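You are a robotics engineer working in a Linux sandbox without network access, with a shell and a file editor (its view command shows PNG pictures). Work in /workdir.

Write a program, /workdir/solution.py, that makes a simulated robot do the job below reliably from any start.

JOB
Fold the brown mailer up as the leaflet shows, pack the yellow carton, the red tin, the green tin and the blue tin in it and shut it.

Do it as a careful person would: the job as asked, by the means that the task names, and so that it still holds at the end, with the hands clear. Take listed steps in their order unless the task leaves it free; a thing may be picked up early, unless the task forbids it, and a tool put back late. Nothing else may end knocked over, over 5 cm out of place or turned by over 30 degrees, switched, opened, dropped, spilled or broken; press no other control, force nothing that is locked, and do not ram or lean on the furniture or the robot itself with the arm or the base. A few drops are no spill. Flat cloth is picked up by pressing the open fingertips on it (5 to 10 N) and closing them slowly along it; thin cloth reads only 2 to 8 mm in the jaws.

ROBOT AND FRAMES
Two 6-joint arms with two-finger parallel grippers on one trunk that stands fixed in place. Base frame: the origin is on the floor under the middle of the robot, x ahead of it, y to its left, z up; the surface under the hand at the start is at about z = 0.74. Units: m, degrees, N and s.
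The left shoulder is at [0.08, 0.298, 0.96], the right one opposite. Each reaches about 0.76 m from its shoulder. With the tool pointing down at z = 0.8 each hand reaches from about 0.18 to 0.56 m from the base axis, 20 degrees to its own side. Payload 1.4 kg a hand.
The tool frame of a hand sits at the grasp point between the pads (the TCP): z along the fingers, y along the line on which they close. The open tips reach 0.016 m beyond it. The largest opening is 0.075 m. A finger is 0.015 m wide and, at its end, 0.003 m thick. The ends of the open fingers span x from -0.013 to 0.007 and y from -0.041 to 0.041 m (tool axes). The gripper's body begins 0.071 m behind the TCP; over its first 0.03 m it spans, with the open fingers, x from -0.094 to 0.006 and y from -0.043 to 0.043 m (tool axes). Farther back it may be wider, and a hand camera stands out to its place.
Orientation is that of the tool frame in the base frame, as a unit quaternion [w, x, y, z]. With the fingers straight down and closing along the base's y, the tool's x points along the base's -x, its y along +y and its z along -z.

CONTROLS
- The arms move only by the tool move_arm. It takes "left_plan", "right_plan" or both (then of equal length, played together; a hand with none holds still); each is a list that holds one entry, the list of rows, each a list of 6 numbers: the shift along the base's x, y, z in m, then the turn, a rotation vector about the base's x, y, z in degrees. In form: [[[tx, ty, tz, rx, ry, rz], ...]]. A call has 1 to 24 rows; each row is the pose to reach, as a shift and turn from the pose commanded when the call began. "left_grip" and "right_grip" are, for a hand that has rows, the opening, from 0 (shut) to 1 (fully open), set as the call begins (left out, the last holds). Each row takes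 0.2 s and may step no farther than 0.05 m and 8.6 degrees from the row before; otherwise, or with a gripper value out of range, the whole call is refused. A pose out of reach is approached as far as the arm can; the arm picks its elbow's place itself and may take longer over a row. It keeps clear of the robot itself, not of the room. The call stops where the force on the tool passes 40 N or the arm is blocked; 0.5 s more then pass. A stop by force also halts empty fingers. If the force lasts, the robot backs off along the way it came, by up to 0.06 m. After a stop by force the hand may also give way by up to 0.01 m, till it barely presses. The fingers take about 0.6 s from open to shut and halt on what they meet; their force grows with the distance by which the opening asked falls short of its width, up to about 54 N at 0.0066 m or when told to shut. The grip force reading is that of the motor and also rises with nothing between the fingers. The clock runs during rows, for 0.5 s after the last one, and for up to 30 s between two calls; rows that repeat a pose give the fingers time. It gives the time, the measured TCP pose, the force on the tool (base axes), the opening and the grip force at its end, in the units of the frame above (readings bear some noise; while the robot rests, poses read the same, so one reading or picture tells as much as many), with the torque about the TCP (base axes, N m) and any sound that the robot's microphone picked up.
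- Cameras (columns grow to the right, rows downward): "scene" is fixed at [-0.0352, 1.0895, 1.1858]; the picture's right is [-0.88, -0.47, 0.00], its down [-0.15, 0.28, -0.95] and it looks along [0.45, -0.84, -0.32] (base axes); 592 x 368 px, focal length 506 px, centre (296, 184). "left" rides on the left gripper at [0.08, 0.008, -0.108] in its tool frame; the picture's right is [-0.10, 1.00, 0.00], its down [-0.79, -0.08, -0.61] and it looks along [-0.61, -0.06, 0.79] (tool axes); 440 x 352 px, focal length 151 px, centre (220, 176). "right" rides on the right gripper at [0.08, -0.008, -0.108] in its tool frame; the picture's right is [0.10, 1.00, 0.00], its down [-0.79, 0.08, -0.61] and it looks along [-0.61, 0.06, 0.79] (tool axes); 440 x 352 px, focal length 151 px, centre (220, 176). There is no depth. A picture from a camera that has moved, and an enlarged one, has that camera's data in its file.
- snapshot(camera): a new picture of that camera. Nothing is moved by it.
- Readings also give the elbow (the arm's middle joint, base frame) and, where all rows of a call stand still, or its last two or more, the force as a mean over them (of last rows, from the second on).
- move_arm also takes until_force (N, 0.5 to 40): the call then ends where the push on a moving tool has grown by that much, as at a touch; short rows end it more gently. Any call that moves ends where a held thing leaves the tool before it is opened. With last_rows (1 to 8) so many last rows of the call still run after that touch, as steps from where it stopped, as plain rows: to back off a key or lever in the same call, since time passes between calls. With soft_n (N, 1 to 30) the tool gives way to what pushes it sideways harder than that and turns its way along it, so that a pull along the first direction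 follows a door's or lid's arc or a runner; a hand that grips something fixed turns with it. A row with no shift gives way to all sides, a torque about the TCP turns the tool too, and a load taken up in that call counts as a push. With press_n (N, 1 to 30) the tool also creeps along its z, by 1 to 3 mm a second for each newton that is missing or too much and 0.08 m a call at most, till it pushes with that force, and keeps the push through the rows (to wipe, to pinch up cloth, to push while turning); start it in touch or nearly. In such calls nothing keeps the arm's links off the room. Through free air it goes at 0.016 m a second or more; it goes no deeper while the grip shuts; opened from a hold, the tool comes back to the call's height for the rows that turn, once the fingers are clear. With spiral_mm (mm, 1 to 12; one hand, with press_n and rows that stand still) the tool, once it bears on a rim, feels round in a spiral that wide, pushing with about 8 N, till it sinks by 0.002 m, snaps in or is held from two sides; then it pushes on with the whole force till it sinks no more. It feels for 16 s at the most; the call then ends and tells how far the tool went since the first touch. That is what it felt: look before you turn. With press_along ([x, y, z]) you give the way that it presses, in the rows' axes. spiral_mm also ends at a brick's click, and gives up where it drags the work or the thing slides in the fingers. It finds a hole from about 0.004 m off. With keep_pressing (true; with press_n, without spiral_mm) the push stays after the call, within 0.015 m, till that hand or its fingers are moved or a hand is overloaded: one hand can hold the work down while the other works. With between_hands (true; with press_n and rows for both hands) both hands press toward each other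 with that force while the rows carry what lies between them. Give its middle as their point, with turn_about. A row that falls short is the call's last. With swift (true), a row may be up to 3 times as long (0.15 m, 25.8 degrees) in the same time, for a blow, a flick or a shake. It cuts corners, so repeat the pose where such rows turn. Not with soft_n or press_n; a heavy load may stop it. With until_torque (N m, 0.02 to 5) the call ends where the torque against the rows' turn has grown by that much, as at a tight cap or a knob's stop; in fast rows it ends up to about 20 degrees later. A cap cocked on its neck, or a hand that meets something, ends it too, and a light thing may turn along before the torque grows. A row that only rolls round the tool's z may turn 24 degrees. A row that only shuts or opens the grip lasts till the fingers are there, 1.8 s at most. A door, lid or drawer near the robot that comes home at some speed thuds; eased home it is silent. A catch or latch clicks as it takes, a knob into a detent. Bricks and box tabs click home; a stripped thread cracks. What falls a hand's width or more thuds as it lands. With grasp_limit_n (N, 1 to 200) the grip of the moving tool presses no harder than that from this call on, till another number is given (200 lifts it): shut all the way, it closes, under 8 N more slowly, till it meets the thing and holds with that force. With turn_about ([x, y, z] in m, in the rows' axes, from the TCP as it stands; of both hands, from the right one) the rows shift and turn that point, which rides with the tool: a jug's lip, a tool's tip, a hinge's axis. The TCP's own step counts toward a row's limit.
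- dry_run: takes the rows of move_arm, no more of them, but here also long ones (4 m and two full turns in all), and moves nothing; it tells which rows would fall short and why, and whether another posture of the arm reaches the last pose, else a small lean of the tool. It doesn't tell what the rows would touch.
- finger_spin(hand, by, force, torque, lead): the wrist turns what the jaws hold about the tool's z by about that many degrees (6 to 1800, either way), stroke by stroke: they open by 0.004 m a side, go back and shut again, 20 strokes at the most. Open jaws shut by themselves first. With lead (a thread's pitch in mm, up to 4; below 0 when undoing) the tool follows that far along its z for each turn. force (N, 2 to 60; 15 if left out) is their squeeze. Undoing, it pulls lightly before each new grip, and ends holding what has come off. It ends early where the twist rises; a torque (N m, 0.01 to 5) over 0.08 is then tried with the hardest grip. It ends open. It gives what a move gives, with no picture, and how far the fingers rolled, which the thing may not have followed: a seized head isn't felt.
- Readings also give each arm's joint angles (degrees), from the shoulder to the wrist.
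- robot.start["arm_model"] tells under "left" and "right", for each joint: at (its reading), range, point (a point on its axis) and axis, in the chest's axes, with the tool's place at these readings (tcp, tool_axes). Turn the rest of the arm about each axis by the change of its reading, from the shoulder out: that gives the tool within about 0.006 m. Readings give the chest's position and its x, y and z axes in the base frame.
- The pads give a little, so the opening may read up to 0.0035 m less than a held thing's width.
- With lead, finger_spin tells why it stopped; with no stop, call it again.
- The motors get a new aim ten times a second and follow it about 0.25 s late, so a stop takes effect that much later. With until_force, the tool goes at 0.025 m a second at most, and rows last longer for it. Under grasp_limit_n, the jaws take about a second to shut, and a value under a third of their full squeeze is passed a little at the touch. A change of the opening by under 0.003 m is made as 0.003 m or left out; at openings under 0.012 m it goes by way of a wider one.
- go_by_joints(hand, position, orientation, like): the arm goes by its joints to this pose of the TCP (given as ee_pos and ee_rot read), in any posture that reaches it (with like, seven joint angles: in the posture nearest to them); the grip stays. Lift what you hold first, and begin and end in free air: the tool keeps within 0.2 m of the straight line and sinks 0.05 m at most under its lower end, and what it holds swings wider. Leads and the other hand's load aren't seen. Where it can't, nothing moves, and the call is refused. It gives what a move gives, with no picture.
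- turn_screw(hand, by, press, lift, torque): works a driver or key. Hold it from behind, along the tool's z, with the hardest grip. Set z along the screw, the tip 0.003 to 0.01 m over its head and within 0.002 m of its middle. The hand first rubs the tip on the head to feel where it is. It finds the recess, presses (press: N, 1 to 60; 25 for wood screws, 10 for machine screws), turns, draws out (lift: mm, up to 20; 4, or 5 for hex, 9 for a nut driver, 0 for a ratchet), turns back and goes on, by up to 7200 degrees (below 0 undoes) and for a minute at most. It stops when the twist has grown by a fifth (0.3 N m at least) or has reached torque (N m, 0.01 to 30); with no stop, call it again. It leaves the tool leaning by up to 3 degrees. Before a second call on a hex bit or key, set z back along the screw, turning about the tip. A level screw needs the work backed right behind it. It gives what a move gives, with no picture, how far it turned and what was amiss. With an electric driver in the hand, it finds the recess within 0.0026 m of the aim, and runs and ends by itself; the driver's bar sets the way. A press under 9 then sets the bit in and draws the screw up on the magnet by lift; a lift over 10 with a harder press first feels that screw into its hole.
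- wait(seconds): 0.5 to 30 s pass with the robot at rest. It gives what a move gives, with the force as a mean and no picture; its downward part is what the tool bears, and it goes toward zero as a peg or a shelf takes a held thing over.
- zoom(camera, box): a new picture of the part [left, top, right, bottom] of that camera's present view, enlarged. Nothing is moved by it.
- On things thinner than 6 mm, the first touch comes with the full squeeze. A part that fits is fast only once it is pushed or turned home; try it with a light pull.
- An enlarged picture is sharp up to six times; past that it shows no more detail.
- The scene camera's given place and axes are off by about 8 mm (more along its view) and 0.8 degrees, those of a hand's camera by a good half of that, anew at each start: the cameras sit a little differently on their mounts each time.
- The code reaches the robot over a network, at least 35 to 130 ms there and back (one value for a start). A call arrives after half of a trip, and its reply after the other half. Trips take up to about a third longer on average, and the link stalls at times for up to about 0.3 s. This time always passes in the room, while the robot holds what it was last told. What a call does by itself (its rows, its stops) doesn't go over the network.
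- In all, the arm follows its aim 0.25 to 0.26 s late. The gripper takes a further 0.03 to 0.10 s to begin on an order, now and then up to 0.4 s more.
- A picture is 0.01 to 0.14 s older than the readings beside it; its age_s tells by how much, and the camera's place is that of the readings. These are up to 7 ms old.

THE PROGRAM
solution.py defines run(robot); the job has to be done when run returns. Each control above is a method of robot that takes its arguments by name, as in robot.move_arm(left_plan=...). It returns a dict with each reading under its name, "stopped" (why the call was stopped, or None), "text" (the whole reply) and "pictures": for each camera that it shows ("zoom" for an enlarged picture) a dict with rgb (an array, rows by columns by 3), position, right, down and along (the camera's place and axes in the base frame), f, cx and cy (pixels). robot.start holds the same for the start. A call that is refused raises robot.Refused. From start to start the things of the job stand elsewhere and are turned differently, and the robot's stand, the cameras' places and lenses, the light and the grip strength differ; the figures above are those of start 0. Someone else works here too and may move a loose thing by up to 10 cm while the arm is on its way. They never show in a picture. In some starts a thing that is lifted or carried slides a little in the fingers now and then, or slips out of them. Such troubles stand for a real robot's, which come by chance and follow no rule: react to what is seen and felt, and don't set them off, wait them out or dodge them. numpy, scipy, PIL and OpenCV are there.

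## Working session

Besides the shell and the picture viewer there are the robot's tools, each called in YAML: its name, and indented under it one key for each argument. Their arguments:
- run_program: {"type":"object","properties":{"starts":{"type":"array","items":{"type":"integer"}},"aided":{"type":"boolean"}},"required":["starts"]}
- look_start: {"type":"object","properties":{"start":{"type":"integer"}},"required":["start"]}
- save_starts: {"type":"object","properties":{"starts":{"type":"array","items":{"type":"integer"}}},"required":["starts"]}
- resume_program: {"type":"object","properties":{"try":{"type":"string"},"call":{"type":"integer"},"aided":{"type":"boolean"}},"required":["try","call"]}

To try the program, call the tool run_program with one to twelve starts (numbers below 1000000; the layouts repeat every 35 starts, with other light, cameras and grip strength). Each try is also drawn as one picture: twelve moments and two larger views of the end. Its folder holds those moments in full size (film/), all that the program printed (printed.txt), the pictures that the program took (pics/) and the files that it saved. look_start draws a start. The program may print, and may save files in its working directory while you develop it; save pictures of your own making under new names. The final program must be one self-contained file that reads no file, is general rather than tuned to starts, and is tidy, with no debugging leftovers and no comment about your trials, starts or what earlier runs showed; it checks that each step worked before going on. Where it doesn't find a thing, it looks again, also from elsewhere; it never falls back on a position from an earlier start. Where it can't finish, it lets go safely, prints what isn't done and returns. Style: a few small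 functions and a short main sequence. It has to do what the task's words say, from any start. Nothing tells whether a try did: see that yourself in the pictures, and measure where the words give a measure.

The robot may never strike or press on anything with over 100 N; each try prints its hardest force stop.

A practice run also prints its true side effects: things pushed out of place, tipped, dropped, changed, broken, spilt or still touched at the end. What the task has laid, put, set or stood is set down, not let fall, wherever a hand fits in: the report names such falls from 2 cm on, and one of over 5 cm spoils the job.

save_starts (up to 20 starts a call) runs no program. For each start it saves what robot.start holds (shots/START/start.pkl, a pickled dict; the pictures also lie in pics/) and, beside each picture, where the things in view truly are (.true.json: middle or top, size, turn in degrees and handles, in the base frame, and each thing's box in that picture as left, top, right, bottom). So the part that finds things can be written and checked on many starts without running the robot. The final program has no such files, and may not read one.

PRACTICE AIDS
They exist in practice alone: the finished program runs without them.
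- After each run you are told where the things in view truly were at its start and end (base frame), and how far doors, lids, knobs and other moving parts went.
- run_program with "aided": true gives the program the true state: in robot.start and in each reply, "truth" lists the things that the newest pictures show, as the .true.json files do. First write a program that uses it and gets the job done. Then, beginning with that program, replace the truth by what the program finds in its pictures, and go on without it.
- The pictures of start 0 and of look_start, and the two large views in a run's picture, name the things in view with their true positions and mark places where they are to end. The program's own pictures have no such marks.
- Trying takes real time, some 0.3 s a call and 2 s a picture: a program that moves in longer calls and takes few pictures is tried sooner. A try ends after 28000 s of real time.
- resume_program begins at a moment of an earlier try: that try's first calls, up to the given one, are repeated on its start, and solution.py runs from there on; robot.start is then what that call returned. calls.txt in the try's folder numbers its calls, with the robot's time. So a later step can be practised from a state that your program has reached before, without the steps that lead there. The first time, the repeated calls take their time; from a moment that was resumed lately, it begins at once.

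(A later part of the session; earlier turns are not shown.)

```bash
cd /workdir && cat src/30_vision.py src/60_calibrate.py
```

```text
# ---------------------------------------------------------------- seeing the mailer

def stated_pose(picture):
    R = Rotation.from_matrix(np.array([picture['right'], picture['down'], picture['along']]).T).as_matrix()
    return pose(picture['position'], R)


CARD_COLOUR, TABLE_COLOUR = np.array([255, 217, 168]), np.array([74, 87, 102])


class Tint:
    """What a camera does to colours: the gains that undo its cast, and whether it washes the card out to white."""

    def __init__(self, view=None, blank=None):
        self.gains, self.washed = np.ones(3), False
        if view is not None:
            within_it = silhouette(view, blank) > 0
            beside = ~within_it & (cv2.dilate(within_it.astype(np.uint8), np.ones((61, 61))) > 0)
            sound = (view.rgb.max(2) < 245) & (view.rgb.min(2) > 20)
            casts = np.log(np.vstack([view.rgb[sound & within_it & (view.warmth > 0.08)] / CARD_COLOUR,
                                      view.rgb[sound & beside & (view.warmth < -0.05)] / TABLE_COLOUR, np.ones((200, 3))]))
            self.gains = np.exp(np.median(casts.mean(1, keepdims=True) - casts, 0))
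            self.washed = (self.white(view.rgb) & within_it).sum() > 0.15 * within_it.sum()

    @staticmethod
    def white(rgb):
        return (rgb[..., 0] > 248) & (rgb.min(2) > 195)

    def undone(self, rgb):
        return np.where(self.washed & self.white(rgb)[..., None], CARD_COLOUR, rgb * self.gains).astype(np.float32)


class View:
    """A picture, the best guess of its camera's pose, and the doubt of that guess (mm, degrees)."""

    def __init__(self, picture, tint, camera=None, doubt=(15, 4)):
        self.guess = self.camera = stated_pose(picture) if camera is None else camera
        self.doubt = np.repeat(doubt, 3)
        self.f, self.centre = picture['f'], np.array([picture['cx'], picture['cy']]) - 0.5
        self.rgb = cv2.GaussianBlur(tint.undone(picture['rgb']), (0, 0), 0.7)
        red, _, blue = np.moveaxis(self.rgb, -1, 0)
        self.warmth = (red - blue) / (red + blue + 10)
        self.tone = red - 0.5 * blue
        tins = cv2.dilate((colour_mask(self, 'blue') | colour_mask(self, 'green')).astype(np.uint8), np.ones((5, 5)))
        self.card = (self.warmth > 0.14).astype(np.float32) - ((self.warmth < -0.06) & (tins == 0))

    def project(self, points):
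        local = apply(inv(self.camera), points)
        return self.f * local[..., :2] / np.maximum(local[..., 2:], 1e-3) + self.centre

    def rays(self, pixels):
        flat = (np.asarray(pixels, float) - self.centre) / self.f
        return np.concatenate([flat, np.ones_like(flat[..., :1])], -1) @ self.camera[:3, :3].T

    def on_level(self, pixels, height):
        rays = self.rays(pixels)
        return self.camera[:3, 3] + rays * (height - self.camera[2, 3]) / np.minimum(rays[..., 2:], -1e-3)

    def box_round(self, point, width):
        """The part of the picture that shows this width (m) round a point."""
        size = np.array(self.card.shape[::-1])
        half = size / 2 * np.clip(self.f * width / max(apply(inv(self.camera), point)[2], 0.01) / size[0], 0.12, 1)
        centre = np.clip(self.project(point), half, size - half)
        return [int(edge) for edge in (*centre - half, *centre + half)]

    @staticmethod
    def sample(image, pixels, outside=np.nan):
        return map_coordinates(image, [pixels[..., 1], pixels[..., 0]], order=1, cval=outside)


def outline_in(view, mailer):
    """The mailer's edge points that stand against the background in this view, with their normals in the picture."""
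    frames, eye, points = np.array(list(mailer.frames.values()))[EDGE_PANEL], view.camera[:3, 3], mailer.rim()
    out, face = (frames[:, :3, :3] @ EDGE_NORMAL[..., None])[..., 0], frames[:, :3, 2]
    across = unit(np.cross(np.cross(out, face), points - eye))
    across *= np.sign(dot(across, out))[:, None]
    points = points + CARD / 2 * np.where(EDGE_CREASE[:, None], across, face * np.sign(dot(face, eye - points))[:, None])
    pixels = view.project(points)
    good = (apply(inv(view.camera), points)[:, 2] > 0.03) & np.isfinite(view.sample(view.tone, pixels))
    good[good] = np.isinf(mailer.hits(eye, (points + 0.002 * across)[good]).min(1))
    good[good] = np.isfinite(mailer.hits(eye, (points - 0.004 * across)[good]).min(1))
    along = unit(view.project(points + 0.001 * np.cross(out, face)) - pixels)
    normals = along[:, ::-1] * [1, -1]
    normals *= np.sign(dot(normals, view.project(points + 0.001 * across) - pixels))[:, None]
    return points[good], normals[good], EDGE_PANEL[good]


def edge_misses(view, points, normals, reach):
    """How far along its normal the edge of the card lies from each point (pixels; not a number where none shows)."""
    steps = np.linspace(-reach, reach, 61)
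    line = view.project(points)[:, None] + steps[:, None] * normals[:, None]

    def read(image, shift):
        return view.sample(image, line + shift * normals[:, None])

    card_ends = (read(view.warmth, -3) > 0.1) & (read(view.warmth, 4) < -0.06)
    drop = np.nan_to_num(np.where(card_ends, read(view.tone, -1) - read(view.tone, 1), 0))
    best = (drop * (1 - 0.3 * (steps / reach) ** 2)).argmax(1)
    return np.where((drop.max(1) > 10) & (best > 0) & (best < 60), steps[best], np.nan)


def edge_rows(view, mailer, reach):
    """Misses of the outline, and how they change with the mailer's place, its creases and the camera's pose."""
    points, normals, panels = outline_in(view, mailer)
    misses = edge_misses(view, points, normals, reach)
    points, normals, panels, misses = (a[np.isfinite(misses)] for a in (points, normals, panels, misses))
    local = apply(inv(view.camera), points)
    pull = np.c_[normals, -dot(normals, local[:, :2]) / local[:, 2]] * view.f / local[:, 2:] @ view.camera[:3, :3].T

    def turning(centre, axis):
        return np.radians(dot(pull, np.cross(axis, points - centre)))

    columns = [pull[:, 0] / 1000, pull[:, 1] / 1000, turning(mailer.place[:3, 3], Z)]
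    columns += [turning(mailer.point(name, 0, 0), mailer.way(name, PANELS[name].axis)) * CARRIES[panels, i]
                for i, name in enumerate(HINGES)]
    camera = np.c_[-pull / 1000, np.array([-turning(view.camera[:3, 3], axis) for axis in (X, Y, Z)]).T]
    return misses, np.array(columns).T, camera


def fit_mailer(views, guess, loose=None, slide=(5, 2), reaches=(16, 16, 10, 10, 6, 4, 3, 3)):
    """Fit the mailer and the cameras to the edges in the views.

    loose gives the doubt of crease angles (degrees), slide that of the place (mm, degrees).
    Returns the mailer, with the doubt that is left and the number of edge points that agree.
    """
    doubt = np.r_[slide[0], slide[0], slide[1], [(loose or {}).get(name, 0.01) for name in HINGES],
                  np.ravel([view.doubt for view in views])]
    own, x, mailer = 3 + len(HINGES), np.zeros(len(doubt)), guess
    for reach in reaches:
        firmness, push, agree = np.diag(doubt ** -2.0), -x / doubt ** 2, 0
        for i, view in enumerate(views):
            misses, shape, camera = edge_rows(view, mailer, reach)
            rows = np.zeros((len(misses), len(x)))
            rows[:, :own], rows[:, own + 6 * i:own + 6 * i + 6] = shape, camera
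            scatter, step = max(reach / 4, 0.6), np.zeros(len(x))
            for _ in range(4):
                weights = 0.3 / (scatter ** 2 + (misses - rows @ step) ** 2)
                step = np.linalg.solve(np.diag(doubt ** -2.0) + rows.T * weights @ rows, rows.T @ (weights * misses))
            firmness, push = firmness + rows.T * weights @ rows, push + rows.T @ (weights * misses)
            agree += (np.abs(misses) < 1).sum()
        x += np.linalg.solve(firmness, push)
        mailer = Mailer(shifted(guess.place, np.r_[x[:2] / 1000, 0, 0, 0, x[2]]),
                        {name: guess.angles[name] + change for name, change in zip(HINGES, x[3:])})
        for view, change in zip(views, x[own:].reshape(-1, 6)):
            view.camera = shifted(view.guess, np.r_[change[:3] / 1000, change[3:]])
    left = np.sqrt(np.diag(np.linalg.inv(firmness)))
    mailer.doubt, mailer.agree = dict(zip(['x', 'y', 'yaw'] + HINGES, left)), agree
    return mailer


def silhouette(view, mailer):
    mask, back = np.zeros(view.card.shape, np.uint8), inv(view.camera)
    for name, panel in PANELS.items():
        corners = apply(back @ mailer.frames[name], panel.outline)
        if corners[:, 2].min() < 0.02:
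            corners = [p for a, b in zip(corners, np.roll(corners, -1, 0))
                       for p in [a] * int(a[2] > 0.02) + [a + (b - a) * (0.02 - a[2]) / (b[2] - a[2] + 1e-12)] * int((a[2] > 0.02) != (b[2] > 0.02))]
        if len(corners):
            corners = np.array(corners)
            cv2.fillConvexPoly(mask, np.int32(16 * (view.f * corners[:, :2] / corners[:, 2:] + view.centre)), 1, shift=4)
    return mask


def table_share(views, mailer):
    """How much of what the mailer should hide is seen to be table."""
    seen = np.concatenate([view.card[silhouette(view, mailer) > 0] for view in views])
    return ((seen < 0).sum() + 100) / (np.count_nonzero(seen) + 100)


def match_silhouette(views, guess, spans):
    """Slide the mailer, and turn some creases within their spans, till its silhouettes best cover the card."""
    pixel_areas = [(1000 * np.linalg.norm(view.camera[:3, 3] - guess.place[:3, 3]) / view.f) ** 2 for view in views]

    def score(shape):
        masks = [silhouette(view, shape) for view in views]
        covered = [cv2.mean(view.card, mask)[0] * cv2.countNonZero(mask) for view, mask in zip(views, masks)]
        return np.dot(covered, pixel_areas) - 3 * sum(abs(shape.angles[name] - guess.angles[name]) for name in spans)

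    mailer, ways = guess, np.array([sign * np.eye(6)[i] * size for i, size in ((0, 1), (1, 1), (5, 300)) for sign in (1, -1)])
    for steps in ((0.032, 0.016, 0.008, 0.004), (0.008, 0.004)):
        for step in steps:
            last = None
            while mailer is not last:
                last, mailer = mailer, max([mailer] + [mailer.at(shifted(mailer.place, way * step)) for way in ways], key=score)
        for name, (low, high) in spans.items():
            mailer = max([mailer] + [mailer.folded({name: a}) for a in np.arange(low, high, 4)], key=score)
    return mailer


CELL = 0.005
GRID = np.stack(np.meshgrid(np.arange(-0.3, 1.3, CELL), np.arange(-0.9, 1.0, CELL), TABLE, indexing='ij'), -1)[:, :, 0]


def around(reach):
    span = np.arange(-reach, reach + 1) * CELL
    return np.stack(np.meshgrid(span, span, 0, indexing='ij'), -1)[:, :, 0]


def match_shape(evidence, shape, yaws):
    """The place on the table at which a shape best matches a map of it, and the share that matches."""
    half, found = len(shape) // 2, (-np.inf,)
    for yaw in yaws:
        turned = cv2.warpAffine(shape.astype(np.float32), cv2.getRotationMatrix2D((half, half), float(yaw), 1), shape.shape)
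        _, score, _, (j, i) = cv2.minMaxLoc(cv2.matchTemplate(evidence.astype(np.float32), turned, cv2.TM_CCORR))
        found = max(found, (score, *GRID[i + half, j + half, :2], yaw))
    return on_table(*found[1:]), found[0] / np.abs(shape).sum()


def find_blank(views, yaws=np.arange(-180, 180, 4)):
    """Rough place of the flat blank: the best match of its shape with brown on blue in the views."""
    warmths = [view.sample(view.warmth, view.project(GRID), 0) for view in views]
    beyond = np.min([panel.beyond(around(68)) for panel in PANELS.values()], 0)
    place, share = match_shape(sum((warmth > 0.14) * 1.0 - (warmth < -0.1) for warmth in warmths),
                               np.where(beyond < 0.001, 1, np.where(beyond < 0.04, -1, 0)), yaws)
    return Mailer(place), share


# ---------------------------------------------------------------- seeing the leaflet and the goods

LEAFLET_WIDTH, LEAFLET_HEIGHT, LEAFLET_LEAN = 0.425, 0.27, 0.13
GOODS = {'yellow carton': (0.075, 0.04, 0.022), 'red tin': (0.048, 0.048, 0.02),
         'green tin': (0.048, 0.048, 0.02), 'blue tin': (0.048, 0.048, 0.02)}
COMPASS = np.array([(cosd(a), sind(a)) for a in range(0, 360, 15)])


def map_table(views):
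    """For each cell of the grid, how many views show the blue table there, and how many show something brighter."""
    blue, bright = np.zeros((2, *GRID.shape[:2]))
    for view in views:
        pixels = view.project(GRID)
        warmth, light = view.sample(view.warmth, pixels), view.sample(view.rgb[..., 0], pixels, 0)
        table = (warmth < -0.07) & (light > 20)
        if table.any():
            blue, bright = blue + table, bright + ((warmth > -0.05) & (light > 1.5 * np.median(light[table])))
    return blue, bright


def find_room(views, blank):
    """How near to the robot and how far from it the table reaches, and the pose of the leaflet's lower right corner."""
    blue, bright = map_table(views)
    ends, inside = GRID[(blue > len(views) / 10).sum(1) < 20, 0, 0], blank.place[0, 3]
    near_end, far_end = ends[ends < inside].max(initial=0), ends[ends > inside].min(initial=1)
    x, y, _ = np.moveaxis(around(60), -1, 0)
    strip = (np.abs(x) < 0.028) & (np.abs(y) < LEAFLET_WIDTH / 2 + 0.04)
    foot = strip * np.where((x > 0) & (np.abs(y) < LEAFLET_WIDTH / 2), 1.0, -1.0) * np.where(y < -0.17, 3, 1)
    paper = bright * (GRID[..., 0] < far_end - 0.04) * (blank.clearance(GRID) > 0.012)
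    place, _ = match_shape((paper - blue) / (paper + blue + 1) * (GRID[..., 1] > -0.05), foot, np.arange(-30, 31, 2))
    return (near_end, far_end), place @ pose(-LEAFLET_WIDTH / 2 * Y)


class Item:
    """One of the goods, with the pose of the middle of its foot."""

    def __init__(self, name, place):
        self.name, self.place, self.size, self.round = name, place, np.array(GOODS[name]), 'tin' in name

    def coloured(self):
        """Corners of the coloured part: all of the carton, or the lid of a tin."""
        rim = COMPASS if self.round else [(1, 1), (1, -1), (-1, -1), (-1, 1)]
        return np.array([(x / 2, y / 2, z) for x, y in rim for z in (0.6 * self.round, 0.97)]) * self.size

    def distance(self, points):
        local = apply(inv(self.place), points)
        beyond = np.abs(local - self.size * Z / 2) - self.size / 2
        if self.round:
            beyond[..., 0] = beyond[..., 1] = (np.hypot(local[..., 0], local[..., 1]) - self.size[0] / 2) / 2 ** 0.5
        return np.linalg.norm(np.maximum(beyond, 0), axis=-1)


def colour_mask(view, name):
    red, green, blue = np.moveaxis(np.log(view.rgb + 8), -1, 0)
    red, blue = red - green, blue - green
    return {'yellow': (blue < -0.62) & (red < 0.35), 'red': (red > 0.48) & (blue > -0.35),
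            'green': (red < -0.33) & (blue < -0.05), 'blue': (blue > 0.35) & (red < -0.1)}[name.split()[0]]


def find_item(view, name, height=TABLE):
    """The item that best fits a patch of its colour in the view, and how well (m); None where there is no such patch."""
    mask = colour_mask(view, name)
    count, labels = cv2.connectedComponents(cv2.dilate(mask.astype(np.uint8), np.ones((9, 9))))
    sizes = np.bincount(labels[mask], minlength=count)
    corners, fits = Item(name, np.eye(4)).coloured(), []
    for label in [label for label in np.argsort(-sizes)[:2] if sizes[label] >= 12]:
        pixels = np.argwhere(mask & (labels == label))[:, ::-1]
        extent, start = (pixels @ COMPASS.T).max(0) + 0.4, view.on_level(pixels.mean(0), height + 0.015)
        scale, ray = apply(inv(view.camera), start)[2] / view.f, view.camera[:3, 3] - start

        def place(x):
            return pose([start[0] + x[0] / 1000, start[1] + x[1] / 1000, height], rot(Z, x[2]))

        def misses(x):
            return np.r_[((view.project(apply(place(x), corners)) @ COMPASS.T).max(0) - extent) * scale * 1000, x[2] * 1e-4]

        for yaw in (0,) if 'tin' in name else (0, 45, 90, 135):
            fit = least_squares(misses, [0, 0, yaw], loss='soft_l1', f_scale=1.5, max_nfev=20)
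            fits.append((np.abs(fit.fun).mean() / 1000 + 0.003 * ray @ ray / ray[2], Item(name, place(fit.x))))
    return min(fits, key=lambda fit: fit[0])[::-1] if fits else (None, np.inf)


# ---------------------------------------------------------------- learning where the hands truly are

FINGERTIPS = np.array([[0.005, 0.0394, 0.0155], [0.005, -0.0394, 0.0155]])
ERROR_SIZES = np.array([2, 2, 2, 3, 3, 3, 8, 8, 8, 1, 1, 1, 8, 8, 8, 0.5, 0.5, 0.5])
WIDE_REACHES = (25, 25, 16, 8, 8, 6, 4, 3, 3)


def viewpoints(cell, arm):
    """Postures from which the hand's camera sees much of the flat blank."""
    draw = cell.random.uniform
    tools = np.array([cell.mailer.place @ pose([draw(-0.08, 0.15), draw(-0.08, 0.18) * arm.side, draw(0.1, 0.19)],
                                               rot(Y, draw(-30, 25)) @ rot(X, draw(-45, 15) * arm.side)
                                               @ rot(Z, draw(-100, 100)) @ DOWN) for _ in range(1500)])
    joints = arm.joints_for(tools)
    local = inv(tools @ arm.eye) @ cell.mailer.place @ np.c_[EDGE_POINT[~EDGE_CREASE], np.ones((~EDGE_CREASE).sum())].T
    seen = ((np.abs(local[:, 0]) < 1.3 * local[:, 2]) & (local[:, 1] > -local[:, 2]) & (local[:, 1] < 0)).mean(1)
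    joints = joints[(joint_room(joints) > 8) & (joints[:, 2] > 40) & (seen > 0.4)][:200]
    return joints[cell.gaps(arm, joints) > 0.05]


def tour(arm, joints, count):
    """Some of these postures, as unlike each other as may be, in a short order."""
    if not len(joints):
        raise Failed(f'the {arm.name} hand has no room to look at the mailer')
    chosen = [joints[np.linalg.norm(joints - arm.q, axis=1).argmin()]]
    while len(chosen) < count:
        chosen.append(joints[np.linalg.norm((joints[:, None] - chosen) * [2, 1, 1, 1, 1.5, 0.6], axis=2).min(1).argmax()])
    ordered = [chosen.pop(0)]
    while chosen:
        ordered.append(chosen.pop(int(np.abs(np.array(chosen) - ordered[-1]).max(1).argmin())))
    return ordered


def fit_arms(cell, sightings):
    """Fit both arms' errors and the blank's place to sightings (arm, joints, camera pose on the blank)."""
    arms, guess = list(cell.arms.values()), cell.mailer.place

    def place(x):
        return shifted(guess, np.r_[x[:2] / 1000, 0, 0, 0, x[2]])

    def misses(x):
        errors = dict(zip(arms, x[3:].reshape(2, -1)))
        rows = [offset(arm.tool_at(q, errors[arm]), place(x) @ camera @ inv(arm.eye)) * np.repeat([1000, 7], 3)
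                for arm, q, camera in sightings]
        return np.r_[np.ravel(rows), x[:3] / 30, x[3:] / np.tile(ERROR_SIZES, 2)]

    fit = least_squares(misses, np.r_[0, 0, 0, arms[0].errors, arms[1].errors], loss='soft_l1', f_scale=2, max_nfev=12)
    for arm, errors in zip(arms, fit.x[3:].reshape(2, -1)):
        arm.errors = errors
    cell.mailer = Mailer(place(fit.x))


def fingertip_in(view, expected):
    """The pixel of the grey fingertip that points up against the brown card near the expected pixel."""
    brown = view.rgb[..., 0] - view.rgb[..., 2]
    finger = (np.abs(view.warmth) < 0.1) & (view.rgb.mean(2) < 195)
    _, labels = cv2.connectedComponents(cv2.morphologyEx(finger.astype(np.uint8), cv2.MORPH_OPEN, np.ones((3, 3))))
    bottom = labels[-2][labels[-2] > 0]
    if not len(bottom):
        return None
    rows, columns = np.nonzero(labels == np.bincount(bottom).argmax())
    top, middle = rows.min(), int(columns[rows <= rows.min() + 4].mean())
    if np.hypot(middle - expected[0], top - expected[1]) > 100 or top < 12 or not 20 < middle < brown.shape[1] - 20:
        return None
    patch = brown[top - 10:top + 12, middle - 16:middle + 17]
    card, grey = np.median(patch[:5]), np.median(patch[-5:, 14:19])
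    if card < grey + 35:
        return None
    cover = np.clip((card - patch) / (card - grey) * 1.6 - 0.3, 0, 1)
    depth = cover.sum(0).max()
    end = cover[len(cover) - int(depth):][:6].sum(0)
    return np.array([middle - 16 + end @ np.arange(len(end)) / end.sum(), top + 11.2 - depth])


def eye_by_fingertips(cell, arm):
    """The camera's place on the hand, by where it sees the open fingertips against the card, or None."""
    rays = []
    for tip in FINGERTIPS:
        local = apply(inv(arm.mount), tip)
        u, v = 151 * local[:2] / local[2] + [220, 176]
        view = cell.view(arm, [u - 40, v - 32, u + 40, v + 32])
        view.camera = arm.mount
        pixel = fingertip_in(view, view.project(tip))
        if pixel is None:
            return None
        rays.append(unit(view.rays(pixel)))
    aside = [np.eye(3) - np.outer(ray, ray) for ray in rays]
    return np.linalg.solve(sum(aside), sum(a @ tip for a, tip in zip(aside, FINGERTIPS)))


def find_fingertips(cell, arm):
    """Correct the camera's place on the hand, once two looks at the fingertips agree. Tells whether they did."""
    around, eyes = np.vstack([FINGERTIPS + 0.015 * way for way in (X, -X, Y, -Y)]), []
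    joints = viewpoints(cell, arm)
    bare = [np.isinf(cell.mailer.hits(apply(tool, arm.eye[:3, 3]), apply(tool, around)).min(1)).sum() for tool in arm.tool_at(joints)]
    for q in joints[np.lexsort([np.abs(joints - arm.q).max(1), bare])[:10]]:
        cell.travel(arm, arm.tool_at(q), FULL_GAP)
        eye = eye_by_fingertips(cell, arm)
        if eye is not None:
            alike = [other for other in eyes if np.linalg.norm(other - eye) < 0.0012]
            if alike:
                arm.eye = pose(np.mean(alike + [eye], 0), arm.mount[:3, :3])
                return True
            eyes.append(eye)
    return False


def learn_arms(cell):
    """Look at the flat blank from many postures, and so learn the errors of both arms. Returns the views, or none if that failed."""
    sightings, views = [], []
    for arm in cell.arms.values():
        for q in tour(arm, viewpoints(cell, arm), 9):
            cell.travel(arm, arm.tool_at(q), FULL_GAP)
            view = cell.view(arm, doubt=(15, 4))
            rough = find_blank([view], angle(*cell.mailer.place[[1, 0], 0]) + np.arange(-10, 11, 2))[0]
            if fit_mailer([view], rough, slide=(0.01, 0.01)).agree > 100:
                sightings.append((arm, arm.q, inv(rough.place) @ view.camera))
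                views.append(view)
                fit_arms(cell, sightings)
        learnt = sum(sighting[0] is arm for sighting in sightings) >= 5 and find_fingertips(cell, arm)
        cell.park(arm)
        if not learnt:
            return []
    for view, (*_, camera) in zip(views, sightings):
        view.camera = cell.mailer.place @ camera
    return views


def survey(cell, pictures):
    """Find the blank, the table and the leaflet roughly in a picture of each camera, and learn the cameras' tints."""
    views = {name: View(picture, Tint()) for name, picture in pictures.items()}
    blank = find_blank(views.values())[0]
    cell.tints = {name: Tint(view, blank) for name, view in views.items()}
    views = [View(picture, cell.tints[name], doubt=(8, 0.8) if name == 'scene' else (15, 4)) for name, picture in pictures.items()]
    blank, share = find_blank(views)
    if share < 0.3:
        raise Failed('the flat mailer is nowhere to be seen')
    cell.mailer = fit_mailer(views, blank, slide=(10, 3), reaches=WIDE_REACHES)
    cell.table, cell.leaflet = find_room(views, cell.mailer)


def calibrate(cell):
    """Find the blank, and learn from it the errors of the arms and of the scene camera, provided it lay still."""
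    survey(cell, {name: cell.robot.start['pictures'][name] for name in ('scene', *SIDE)})
    for arm in cell.arms.values():
        cell.park(arm)
    for _ in range(4):
        cell.scene = View(cell.robot.snapshot(camera='scene')['pictures']['scene'], cell.tints['scene'], doubt=(8, 0.8))
        views = learn_arms(cell)
        fit_mailer([cell.scene], cell.mailer, slide=(0.01, 0.01), reaches=WIDE_REACHES)
        now = [cell.scene_view()]
        if views and within(fit_mailer(now, match_silhouette(now, cell.mailer, {})).place, cell.mailer.place, 0.006, 2):
            cell.table, cell.leaflet = find_room(views + [cell.scene] * 3, cell.mailer)
            return
        cell.mailer = find_blank([cell.view(arm) for arm in cell.arms.values()])[0]
    raise Failed('the hands could not be found in their own pictures')
```

```bash
cd /workdir && cat src/70_strokes.py; cat dev/smoke.py
```

```text
# ---------------------------------------------------------------- planning strokes

def touch(R, point, normal, tip=TIP):
    """Tool poses that lay the fingertips on a surface at this point; the normal points to the fingers' side."""
    return pose(point + (np.abs(normal @ R) @ TIP_HALF)[..., None] * normal - R @ tip, R)


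def choices(*families):
    """Every mix of some families of values, with its cost; a family maps values to costs."""
    for mix in itertools.product(*[family.items() for family in families]):
        yield *[value for value, _ in mix], sum(cost for _, cost in mix)


def near(best, step, count, cost):
    """A family of values round the best one, which cost more with each step."""
    return {best + i * step: abs(i) * cost for i in range(-count, count + 1)}


class Stroke:
    """A way of one tool, with the shape that the mailer has at each of its poses."""

    def __init__(self, arm, tools, shapes, gaps, score):
        self.arm, self.tools, self.shapes, self.gaps, self.score = arm, tools, shapes, gaps, score
        self.place = shapes[0].place

    def balls(self):
        balls = [coarse(self.arm.balls(q, gap)) for q, gap in zip(self.arm.joints_for(self.tools), self.gaps)]
        return [np.concatenate(part) for part in zip(*balls)]

    def follow(self, mailer):
        """Go along with a small shift of the mailer."""
        if not within(self.place, mailer.place, 0.01, 4):
            raise Failed('the mailer keeps moving')
        self.tools, self.place = mailer.place @ inv(self.place) @ self.tools, mailer.place


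def rank(cell, arm, ways, shapes, gap=0, touched=(), ignored=(), beside=None, count=1, depth=0.03):
    """The best of these ways (pairs of cost and poses): within reach, with room all round, and cheap.

    The last `depth` of the fingers may meet the touched panels. beside holds balls to keep clear of.
    """
    if not ways:
        return []
    cost, tools = (np.array(column) for column in zip(*ways))
    joints, gap = arm.joints_for(tools), np.broadcast_to(gap, len(shapes))
    reach = joint_room(joints).min(1) - np.maximum(np.abs(np.diff(joints, axis=1)).max((1, 2), initial=0) - 90, 0)
    cost = cost + np.maximum(15 - reach, 0) * 0.5 + cell.random.uniform(0, cell.variety, len(cost))
    order, strokes = [i for i in np.argsort(cost, kind='stable') if reach[i] > 3], []
    others = [name for name in PANELS if name not in touched and name not in ignored]
    for first in range(0, len(order), 40):
        keep = np.array(order[first:first + 40])
        if len(strokes) >= count and strokes[count - 1].score > 12 - cost[keep[0]]:
            break
        room = np.full(len(keep), 0.012)
        for step in np.argsort(np.arange(len(shapes)) % 3, kind='stable'):
            centres, radii = balls = arm.balls(joints[keep, step], gap[step])
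            back = np.r_[np.tile(TIP[2] - FINGER[:, 2], 2), np.ones(len(radii) - 2 * len(FINGER))]
            gaps = [cell.fixed_gaps(balls), (centres[..., 2] - TABLE - radii)[:, back > 0.03].min(1) * 2,
                    (shapes[step].clearance(centres[:, back > depth], touched) - radii[back > depth]).min(1),
                    (shapes[step].clearance(centres, others) - radii).min(1)]
            if beside is not None:
                gaps.append((ball_gaps(coarse(balls), beside) - 0.014) / 2)
            room = np.min([room] + gaps, 0)
            keep, room = keep[room > 0], room[room > 0]
            if not len(keep):
                break
        strokes += [Stroke(arm, tools[i], shapes, gap, left * 1000 - cost[i]) for i, left in zip(keep, room)]
        strokes.sort(key=lambda stroke: -stroke.score)
    return strokes[:count]


def chain(cell, arm, steps, shapes, **rules):
    """The best ways that take one of the poses of each step (pairs of cost and pose), with little change and room between them."""
    chains, totals, last = [[]], np.zeros(1), None
    for ways, shape in zip(steps, shapes):
        options = rank(cell, arm, [(cost, [tool]) for cost, tool in ways], [shape], count=len(ways), **rules)
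        if not options:
            return []
        joints, scores = arm.joints_for(np.array([option.tools[0] for option in options])), [option.score for option in options]
        changes = np.zeros((len(joints), 1, 6)) if last is None else last - joints[:, None]
        table = totals + np.array(scores)[:, None] - np.abs(changes).max(-1) / 5 - 1000 * (np.abs(changes).max(-1) > 28)
        rows, best = np.arange(len(table))[:, None], np.argsort(-table, 1)[:, :3]
        centres, radii = arm.balls(joints[:, None] + changes[rows, best] / 2, 0)
        table = table[rows, best] - 1000 * (shape.clearance(centres[:, :, radii > 0.012]) < radii[radii > 0.012]).any(-1)
        chains = [chains[i] + [option] for i, option in zip(best[rows[:, 0], table.argmax(1)], options)]
        totals, last = table.max(1), joints
    return [Stroke(arm, np.array([step.tools[0] for step in chains[i]]), shapes, chains[i][0].gaps.repeat(len(shapes)),
                   min(step.score for step in chains[i])) for i in np.argsort(-totals)[:3] if totals[i] > -500]


def flat_panels(shapes):
    return [name for name in PANELS if all(shape.frames[name][2, 2] > 0.995 for shape in shapes)]


def side_turn(arm, lean, pitch):
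    """The hand leaning to its own side of the mailer, and pitched toward the robot, with the jaws across the side wall."""
    return rot(Y, -pitch) @ leaning(lean, arm.side * 90, 90 - 90 * arm.side)


def side_choices():
    return choices(near(0, 0.0125, 2, 1.5), {0: 0, 7: 1, 14: 2, 21: 3.5, 28: 5})


# ---------------------------------------------------------------- holding and sliding the mailer

def approach(cell, stroke, way=None):
    """Come to just short of a stroke's first pose, along the fingers or this way, and see that the mailer is still there."""
    arm, way = stroke.arm, -stroke.tools[0][:3, 2] if way is None else way
    stops = moved(stroke.tools[0], np.array([[0.012], [0.02], [0.03]]) * way)
    joints = arm.joints_for(stops)
    free = (joint_room(joints) > 0) & (cell.fixed_gaps(arm.balls(joints)) > 0)
    cell.travel(arm, stops[free[1:].sum()], stroke.gaps[0])
    if not cell.other(arm).push.any() and not cell.look():
        raise Failed('the mailer is not where it was')
    stroke.follow(cell.mailer)
    cell.follow(arm, [moved(stroke.tools[0], 0.008 * way)], rest=1)
    cell.settle(arm)


def press_down(cell, arm, tool, force):
    """From just above, press the fingertips down at this pose. Returns how much higher they rest."""
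    arm.push = -2 * Z
    cell.follow(arm, [moved(tool, -0.001 * Z)], pace=0.004, rest=1)
    arm.push = -7 * Z
    cell.follow(arm, [tool], rest=1)
    higher = arm.tip[2] - apply(tool, TIP)[2]
    for share in (0.6, 1):
        arm.push = -max(share * force, 7) * Z
        cell.follow(arm, [moved(tool, higher * Z)], rest=1)
    return higher


def let_go(cell, arm, way, gap=None):
    """Stop pushing, open to this gap, and draw the hand away."""
    arm.slacken()
    if gap is not None:
        cell.follow(arm, [arm.aim], grip=gap, rest=3, grasp_limit_n=200)
    cell.follow(arm, [arm.aim, moved(arm.aim, way)], pace=0.015)


def withdraw(cell, arm):
    let_go(cell, arm, -0.05 * arm.tool[:3, 2], min(arm.gap + 0.02, FULL_GAP) if arm.gap > 0.001 else None)


class Press:
    """A hold with the open fingertips on the flat card, at some mix of these places; the first ones are the best."""

    def __init__(self, us, vs):
        self.spots = {(u, v): 100 * (abs(u - us[0]) + abs(v - vs[0])) for u in us for v in vs}

    def ways(self, cell, arm, shapes, beside):
        turns, flat = list(choices(near(0, 15, 12, 0), near(0, 12, 3, 1.5))), flat_panels(shapes)
        R, costs = np.array([rot(Z, spin) @ rot(Y, pitch) @ DOWN for spin, pitch, _ in turns]), np.array([cost for *_, cost in turns])
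        place, back, holds = shapes[0].place, pose(-np.r_[np.zeros(len(shapes)), 0.04, 0.08][:, None] * Z), []
        for gap in (FULL_GAP, 0.045):
            ways = []
            for (u, v), extra in self.spots.items():
                tips = [u, v, 0] + np.array([1, -1])[:, None, None] * R[:, :, 1] * (gap / 2 + 0.002)
                borne = np.any([(PANELS[name].beyond(tips) < -0.005).all(0) for name in flat], 0) & cell.borne(apply(place, tips)).all(0)
                ways += [(cost + extra + 70 * (FULL_GAP - gap), place @ tool @ back)
                         for cost, tool in zip(costs[borne], touch(R[borne], np.array([u, v, CARD]), Z))]
            holds += rank(cell, arm, ways, shapes + shapes[:1] * 2, gap, flat, beside=beside, depth=0.02)
        return holds

    def take(self, cell, hold):
        approach(cell, hold, Z)
        press_down(cell, hold.arm, hold.tools[0], 23)

    def leave(self, cell, arm):
        let_go(cell, arm, -0.08 * arm.tool[:3, 2])


class Pinch:
    """A hold with a finished side wall, or else the front wall, between the jaws."""

    def ways(self, cell, arm, shapes, beside=None):
        grips = [(cost, side_turn(arm, 0, pitch), (along, arm.side * 0.0998, 0.014)) for along, pitch, cost in side_choices()]
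        grips += [(cost + 5, rot(X, -arm.side * tilt) @ rot(Z, spin) @ DOWN, (-0.0645, arm.side * along, 0.028 + abs(tilt) / 5000))
                  for along, tilt, spin, cost in choices(near(0.035, 0.015, 2, 0.5), near(10, 10, 4, 0.5), {90: 0, -90: 0})]
        shapes = shapes[:1] + shapes + shapes[-1:]
        places = np.array([shape.frames['back'] for shape in shapes]) @ inv(Mailer(np.eye(4), {'back': 90}).frames['back'])
        places = moved(places, np.r_[0.061, [0] * (len(shapes) - 2), 0.061][:, None] * Z)
        return rank(cell, arm, [(cost, places @ touch(R, np.array(point), Z)) for cost, R, point in grips], shapes, 0.026,
                    ignored=[arm.name + ' back ear'], beside=beside)

    def take(self, cell, hold):
        approach(cell, hold, Z)
        arm, astride = hold.arm, hold.tools[1:2]
        cell.follow(arm, astride, rest=1)
        cell.settle(arm)
        cell.follow(arm, astride, grip=0, rest=4, grasp_limit_n=50)
        arm.push = -12 * Z
        cell.follow(arm, hold.tools[2:3], pace=0.003, rest=1)
        cell.mailer = cell.mailer.folded({'back': 90})
        cell.look()

    def leave(self, cell, arm):
        let_go(cell, arm, 0.075 * Z, 0.03)


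class EarPress:
    """A hold with an open fingertip on top of each ear of a side: closing them draws both end walls upright."""

    def ways(self, cell, arm, shapes, beside=None):
        mailer, ears = shapes[0], [f'{arm.name} {end} ear' for end in ('front', 'back')]
        tops = apply(inv(mailer.place), [mailer.point(name, sign * 0.029, 0.034) for name, sign in zip(ears, (-1, 1))])
        spot, rises = [tops[:, 0].mean() / 2, tops[:, 1].mean(), tops[:, 2].max()], np.r_[np.zeros(len(shapes)), 0.04][:, None] * Z
        ways = [(cost, moved(mailer.place @ touch(rot(Z, spin) @ rot(Y, pitch) @ rot(X, roll) @ DOWN, np.array(spot), Z), rises))
                for spin, pitch, roll, cost in choices({90: 0, -90: 0}, near(0, 7, 3, 1.5), near(0, 3, 1, 3))]
        return rank(cell, arm, ways, shapes + shapes[:1], FULL_GAP, ears, beside=beside, depth=0.02)

    def take(self, cell, hold):
        approach(cell, hold, Z)
        arm = hold.arm
        press_down(cell, arm, hold.tools[0], 12)
        for gap, force in ((0.058, 16), (0.042, 20)):
            arm.push = -force * Z
            cell.follow(arm, [moved(arm.aim, -0.002 * Z)], grip=gap, rest=5, grasp_limit_n=8)

    def leave(self, cell, arm):
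        let_go(cell, arm, 0.04 * Z)
        cell.follow(arm, [arm.aim], grip=FULL_GAP, grasp_limit_n=200)


def drag_ways(cell, shapes):
    """A way for each hand to draw the blank through these shapes with its fingertips on a side panel."""
    strokes = []
    for arm in cell.arms.values():
        ways = [(cost, [shape.place @ touch(leaning(lean, toward, spin), np.array([u, v * arm.side, CARD]), Z) for shape in shapes])
                for u, v, lean, toward, spin, cost in choices(near(0, 0.04, 1, 2), near(0.135, 0.06, 1, 2), {0: 0, 15: 3},
                                                              near(0, 90, 2, 0), near(0, 30, 5, 0))]
        ways = [(cost, tools) for cost, tools in ways if cell.borne(np.array(tools)[:, :3, 3]).all()]
        strokes += rank(cell, arm, ways, shapes, touched=flat_panels(shapes), beside=strokes[0].balls() if strokes else None, depth=0.02)
    return strokes * (len(strokes) == 2)


def drag(cell, strokes):
    cell.park(strokes[1].arm)
    for stroke in strokes:
        cell.travel(stroke.arm, moved(stroke.tools[0], 0.03 * Z), 0)
    for stroke in strokes:
        approach(cell, stroke, Z)
        stroke.tools = moved(stroke.tools, press_down(cell, stroke.arm, stroke.tools[0], 9) * Z)
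    for stroke in strokes:
        way = unit(apply(stroke.tools[-1], TIP) - apply(stroke.tools[-3], TIP))
        stroke.arm.push, stroke.tools[-1] = -9 * Z + 3 * way, moved(stroke.tools[-1], 0.004 * way)
    for steps in ([1, 2], [3, 4], [5, 6], [6]):
        cell.follow_both({stroke.arm: stroke.tools[steps] for stroke in strokes})
        for stroke in strokes:
            cell.make_up(stroke.arm, [1, 1, 0, 1, 1, 1])
    for arm in cell.arms.values():
        arm.slacken()
    cell.follow_both({arm: [arm.aim, moved(arm.aim, 0.05 * Z)] for arm in cell.arms.values()}, pace=0.015)


def pull_ways(cell, shapes):
    """The best way for a hand to draw the box through these shapes by a wall."""
    return sorted([way for arm in cell.arms.values() for way in Pinch().ways(cell, arm, shapes[:1] + shapes)], key=lambda way: way.score)[-1:]


def pull(cell, strokes):
    hold, = strokes
    cell.park(cell.other(hold.arm))
    Pinch().take(cell, hold)
    hold.arm.push = -3 * Z
    cell.follow(hold.arm, hold.tools[3:-1], rest=1)
    Pinch().leave(cell, hold.arm)
"""Runs the whole control flow on a robot that only echoes its commands; no pictures."""
exec(open('/workdir/dev/lib.py').read())
import time
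class Echo:
    class Refused(Exception): pass
    def __init__(s, start):
        s.start, s.n, s.T, s.gap, s.cell, s.held = start, 0, {}, {h: 0.075 for h in SIDE}, None, None
        for h in SIDE:
            w, x, y, z = start[h + '_ee_rot']; s.T[h] = pose(start[h + '_ee_pos'], Rotation.from_quat([x, y, z, w]).as_matrix())
    def move_arm(s, **k):
        s.n += 1; heard = None
        for h in SIDE:
            if h + '_plan' in k:
                rows = np.array(k[h + '_plan'][0]); assert np.isfinite(rows).all() and len(rows) <= 24
                s.T[h] = shifted(s.T[h], rows[-1])
                if h + '_grip' in k:
                    assert 0 <= k[h + '_grip'] <= 1; s.gap[h] = k[h + '_grip'] * 0.075
                    if k.get('grasp_limit_n') == 20: s.gap[h] = s.held.size[1] - 0.001
                    if k.get("grasp_limit_n") == 28: s.gap[h] = 0.0086
                    if k.get("grasp_limit_n") == 40 and s.gap[h] == 0 and sys._getframe(4).f_code.co_name == "squeeze_side": s.gap[h] = 0.0086; heard = "click, click"
        r = {'stopped': None, 'text': '', 'heard': heard}
        for h in SIDE:
            x, y, z, w = Rotation.from_matrix(s.T[h][:3, :3]).as_quat()
            r |= {h + '_ee_pos': s.T[h][:3, 3], h + '_ee_rot': [w, x, y, z], h + '_finger_gap': s.gap[h], h + '_wrist_force': [0, 0, 0]}
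        return r
    def wait(s, seconds): assert 0.5 <= seconds <= 30; s.n += 1; return {}
def wrap(owner, name):
    def deco(f):
        old = getattr(owner, name) if owner else globals()[name]
        def _new(*a, **k): return f(old, *a, **k)
        setattr(owner, name, _new) if owner else globals().__setitem__(name, _new)
    return deco
def calibrate(cell):
    survey(cell, cell.robot.start['pictures'])
    for arm in cell.arms.values(): cell.park(arm)
    for arm in cell.arms.values():
        for q in tour(arm, viewpoints(cell, arm), 9): cell.travel(arm, arm.tool_at(q), FULL_GAP)
        cell.park(arm)
    for n in GOODS:
        if n in TRUTH: cell.items[n] = Item(n, on_table(*TRUTH[n]['centre'][:2], TRUTH[n]['yaw']))
        else: cell.items[n] = Item(n, on_table(0.4, -0.6 + 0.01 * len(n), 0))
Cell.look = lambda self, spans=(): True
PUT = {}
@wrap(None, 'take_item')
def _(old, cell, name, targets):
    cell.robot.held = item = cell.items[name]; put = old(cell, name, targets)
    if put is not None: PUT[name] = (put, item)
    return put
@wrap(None, 'nudge')
def _(old, cell, name):
    old(cell, name); OUT.append('NUDGE'); p = cell.items[name].place; p[:2, 3] += 0.06 * unit([0.38 - p[0, 3], np.sign(p[1, 3]) * 0.3 - p[1, 3]])
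def locate(cell, names, first=None):
    for n in names:
        if n in PUT:
            put, item = PUT.pop(n); p = apply(put.tools[2], PAD) - [0, 0.008 * put.tools[2][2, 1] * np.sign(put.tools[2][1, 1]), 0]; OUT.append(f'put {put.score:.0f}'); cell.items[n] = Item(n, on_table(p[0], p[1], angle(*put.tools[2][[1, 0], 1]) - 90))
def not_packed(cell): return []
@wrap(Fold, 'do')
def _(old, self, cell, s, h):
    OUT.append(''.join(w[0] for w in self.what.split() if w != 'the') + f' {s.arm.name[0]}{s.score:.0f}' + (f'/{h.score:.0f}' if h else '')); ok = old(self, cell, s, h)
    if not ok: OUT.append('FAILED')
    return ok
@wrap(None, 'bring')
def _(old, cell, goal):
    OUT.append(f'bring{xyyaw(goal).round()}'); old(cell, goal)
    if not within(cell.mailer.place, goal, 0.012, 3): OUT.append(f'SHORT{xyyaw(cell.mailer.place).round()}')
@wrap(None, 'withdraw')
def _(old, cell, arm): OUT.append(f'WITHDRAW {sys.exc_info()[1]}'); old(cell, arm)
@wrap(None, 'back_off')
def _(old, cell): OUT.append(f'BACKOFF {sys.exc_info()[1]}'); old(cell)
for s in sys.argv[1:]:
    d, TRUTH = shot(int(s)); OUT = []; t = time.time(); r = Echo(d)
    try: run(r)
    finally: print(s, r.n, 'calls', round(time.time() - t), 's:', ', '.join(OUT if os.environ.get('V') else [o for o in OUT if o[0].isupper() or 'bring' in o]), flush=True)
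```

```bash
cd /workdir && for d in runs/091_* runs/085_*; do echo "$d: $(grep -A12 'crimp the tuck' $d/notes.txt | grep 'inspect' | head -1 | grep -o ' tuck=[0-9()-]*\| lid=[0-9()-]*' | tr '\n' ' ') shuts: $(grep -c '== .* shut the lid' $d/notes.txt)"; done; grep -A60 'crimp the tuck' runs/091_start16/notes.txt | cut -c1-220 | head -70
```

```text
runs/091_start13:  lid=-0(0)  tuck=97(94)  shuts: 3
runs/091_start14:  lid=6  tuck=92(91)  shuts: 1
runs/091_start16:  lid=-0(0)  tuck=92(93)  shuts: 8
runs/091_start18:  lid=3(3)  tuck=92(91)  shuts: 1
runs/091_start19:  lid=3(2)  tuck=96(93)  shuts: 3
runs/091_start35:  lid=4  tuck=91(91)  shuts: 1
runs/091_start36:  shuts: 0
runs/091_start37:  lid=5(3)  tuck=94(92)  shuts: 1
runs/091_start38:  lid=8(7)  tuck=84(84)  shuts: 1
runs/091_start39:  shuts: 0
runs/091_start40:  lid=-3(-3)  tuck=65(60)  shuts: 1
runs/091_start41:  shuts: 0
runs/085_start0:  shuts: 1
runs/085_start1:  shuts: 1
runs/085_start10:  shuts: 1
runs/085_start11:  shuts: 1
runs/085_start13:  shuts: 0
runs/085_start14:  shuts: 0
runs/085_start15:  shuts: 1
runs/085_start16:  shuts: 8
runs/085_start17:  shuts: 1
runs/085_start4:  shuts: 1
runs/085_start6:  shuts: 1
runs/085_start9:  shuts: 1
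== 1140 crimp the tuck left 9  (real 1598, waited 1136)
   [1145] approach<squeeze_flap [385.5 -81.9  -0.5] err [-9.5 -7.9 -0.5] n382 s0.004 
   [1171] inspect<do [371.8 -85.5   4.6] err [-8.2 -9.5 -1.4] n915 s0.003 lid=-0(0) tuck=92(93) LW=-2(0) RW=-3(-2) RI=90(86)
== 1171 fold the left wing left 11/3  (real 1628, waited 1163)
   [1176] approach<take [371.5 -85.3   4.6] err [-8.5 -9.3 -1.4] n614 s0.005 RI=90(86)
   [1187] take<do [370.7 -85.7   4.5] err [-8.3 -9.7 -1.5] n509 s0.002 RI=90(86)
   [1215] inspect<do [369.8 -89.6   3.8] err [-8.2 -9.6 -1.2] n936 s0.004 LW=65(91) RW=-3(-2)
   !!! NOT DONE fold the left wing 1215
== 1215 fold the left wing left 8/4  (real 1684, waited 1217)
   [1220] approach<take [369.8 -89.5   4. ] err [-8.2 -9.5 -1. ] n656 s0.002 LW=66(91)
   [1230] take<do [368.8 -88.6   4. ] err [-9.2 -8.6 -1. ] n445 s0.007 
   [1259] inspect<do [369.9 -89.5   4. ] err [-8.1 -9.5 -1. ] n1076 s0.004 LW=64(93) RW=-2(-2)
   !!! NOT DONE fold the left wing 1259
== 1259 fold the left wing left 7/3  (real 1736, waited 1266)
   [1264] approach<take [369.7 -89.4   4.1] err [-8.3 -9.4 -0.9] n544 s0.003 LW=64(93)
   [1274] take<do [369.7 -89.5   3.9] err [-8.3 -9.5 -1.1] n436 s0.002 
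   [1300] inspect<do [370.  -89.1   3.9] err [-8.  -9.1 -1.1] n980 s0.003 LW=89(94) RW=-2(-2)
== 1300 fold the right wing right 12/5  (real 1789, waited 1317)
   [1306] approach<take [369.3 -88.7   3.9] err [-8.7 -8.7 -1.1] n666 s0.002 LW=89(94)
   [1315] take<do [369.2 -88.    3.8] err [-9.8 -8.  -1.2] n561 s0.007 LW=89(94)
   [1344] inspect<do [369.6 -87.9   4.1] err [-9.4 -8.9 -0.9] n951 s0.004 LW=83(94) RW=95(92)
== 1344 bring [360. -30. -40.]  (real 1848, waited 1374)
   [1350] approach<take [370.  -87.9   4.1] err [-9.  -8.9 -0.9] n582 s0.003 LW=83(94)
   [1361] take<pull [369.5 -87.1   4.3] err [-9.5 -9.1 -0.7] n420 s0.009 
   [1370] inspect<bring [358.9 -28.2 -38.8] err [-9.1 -9.2 -0.8] n1094 s0.005 LW=83(94)
== 1370 shut the lid right 10  (real 1876, waited 1400)
   [1375] approach<shut_lid [359.3 -27.7 -38.5] err [-8.7 -8.7 -0.5] n858 s0.004 LW=83(94) RW=88(92)
   [1395] inspect<do [356.2 -25.2 -39.5] err [-7.8 -9.2 -1.5] n993 s0.003 lid=77(76) tuck=87 LW=83(94) RW=88(92)
   !!! NOT DONE shut the lid 1395
== 1395 shut the lid left 6  (real 1912, waited 1434)
   [1400] approach<shut_lid [356.1 -25.4 -39.5] err [-7.9 -9.4 -1.5] n749 s0.003 tuck=85(100) LW=83(94) RW=88(92)
   [1421] inspect<do [366.6 -32.9 -39.6] err [-8.4 -8.9 -0.6] n1048 s0.003 lid=77(76) tuck=90(100) LW=83(94) RW=80(92)
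   !!! NOT DONE shut the lid 1421
== 1421 shut the lid left 6  (real 1937, waited 1458)
   [1427] approach<shut_lid [366.3 -33.2 -39.5] err [-8.7 -9.2 -0.5] n726 s0.003 tuck=89(100) LW=83(94) RW=79(92)
   [1448] inspect<do [375.5 -40.  -39.4] err [-7.5 -9.  -0.4] n967 s0.003 lid=79(77) tuck=90 LW=83(94) RW=79(91)
   !!! NOT DONE shut the lid 1448
== 1448 shut the lid left 4  (real 1966, waited 1485)
   [1453] approach<shut_lid [375.5 -39.8 -39.2] err [-7.5 -8.8 -0.2] n757 s0.003 tuck=85(100) LW=83(94) RW=79(91)
   [1475] inspect<do [386.6 -50.  -41.5] err [-8.4 -9.  -0.5] n1051 s0.003 lid=77(76) tuck=91(100) LW=83(94) RW=77(91)
   !!! NOT DONE shut the lid 1475
== 1475 bring [360. -70. -40.]  (real 1992, waited 1509)
== 1475 shut the lid right 6  (real 1992, waited 1509)
   [1480] approach<shut_lid [386.3 -49.7 -41.3] err [-8.7 -8.7 -0.3] n751 s0.003 tuck=90(100) LW=83(94) RW=76(91)
   [1502] inspect<do [394.2 -57.  -41.2] err [-7.8 -9.  -1.2] n1067 s0.003 lid=77(76) tuck=92(100) LW=83(94) RW=74(91)
   !!! NOT DONE shut the lid 1502
== 1502 bring [360. -30. -50.]  (real 2016, waited 1531)
== 1502 shut the lid right 5  (real 2016, waited 1531)
   [1507] approach<shut_lid [394.4 -57.2 -41.1] err [-7.6 -9.2 -1.1] n766 s0.003 tuck=92(100) LW=83(94) RW=75(91)
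   [1528] inspect<do [403.1 -62.8 -39. ] err [-7.9 -9.8 -1. ] n1066 s0.003 lid=77(76) tuck=86(100) LW=83(94) RW=74(91)
   !!! NOT DONE shut the lid 1528
== 1528 bring [340. -30. -40.]  (real 2043, waited 1556)
== 1528 shut the lid right 6  (real 2044, waited 1556)
   [1533] approach<shut_lid [403.2 -62.9 -38.8] err [-7.8 -9.9 -0.8] n819 s0.004 tuck=86(100) LW=83(94) RW=72(91)
   [1555] inspect<do [410.9 -69.3 -38.3] err [ -8.1 -10.3  -0.3] n1032 s0.003 lid=79 tuck=92 LW=83(94) RW=72(91)
   !!! NOT DONE shut the lid 1555
== 1555 bring [380. -30. -40.]  (real 2073, waited 1583)
== 1555 shut the lid right 4  (real 2073, waited 1583)
   [1560] approach<shut_lid [410.4 -68.8 -38.3] err [-8.6 -9.8 -0.3] n758 s0.003 tuck=92(99) LW=83(94) RW=71(91)
   [1582] inspect<do [417.8 -75.  -37.9] err [-8.2 -9.  -0.9] n1111 s0.004 lid=78(76) tuck=86(100) LW=83(94) RW=71(91)
   !!! NOT DONE shut the lid 1582
```

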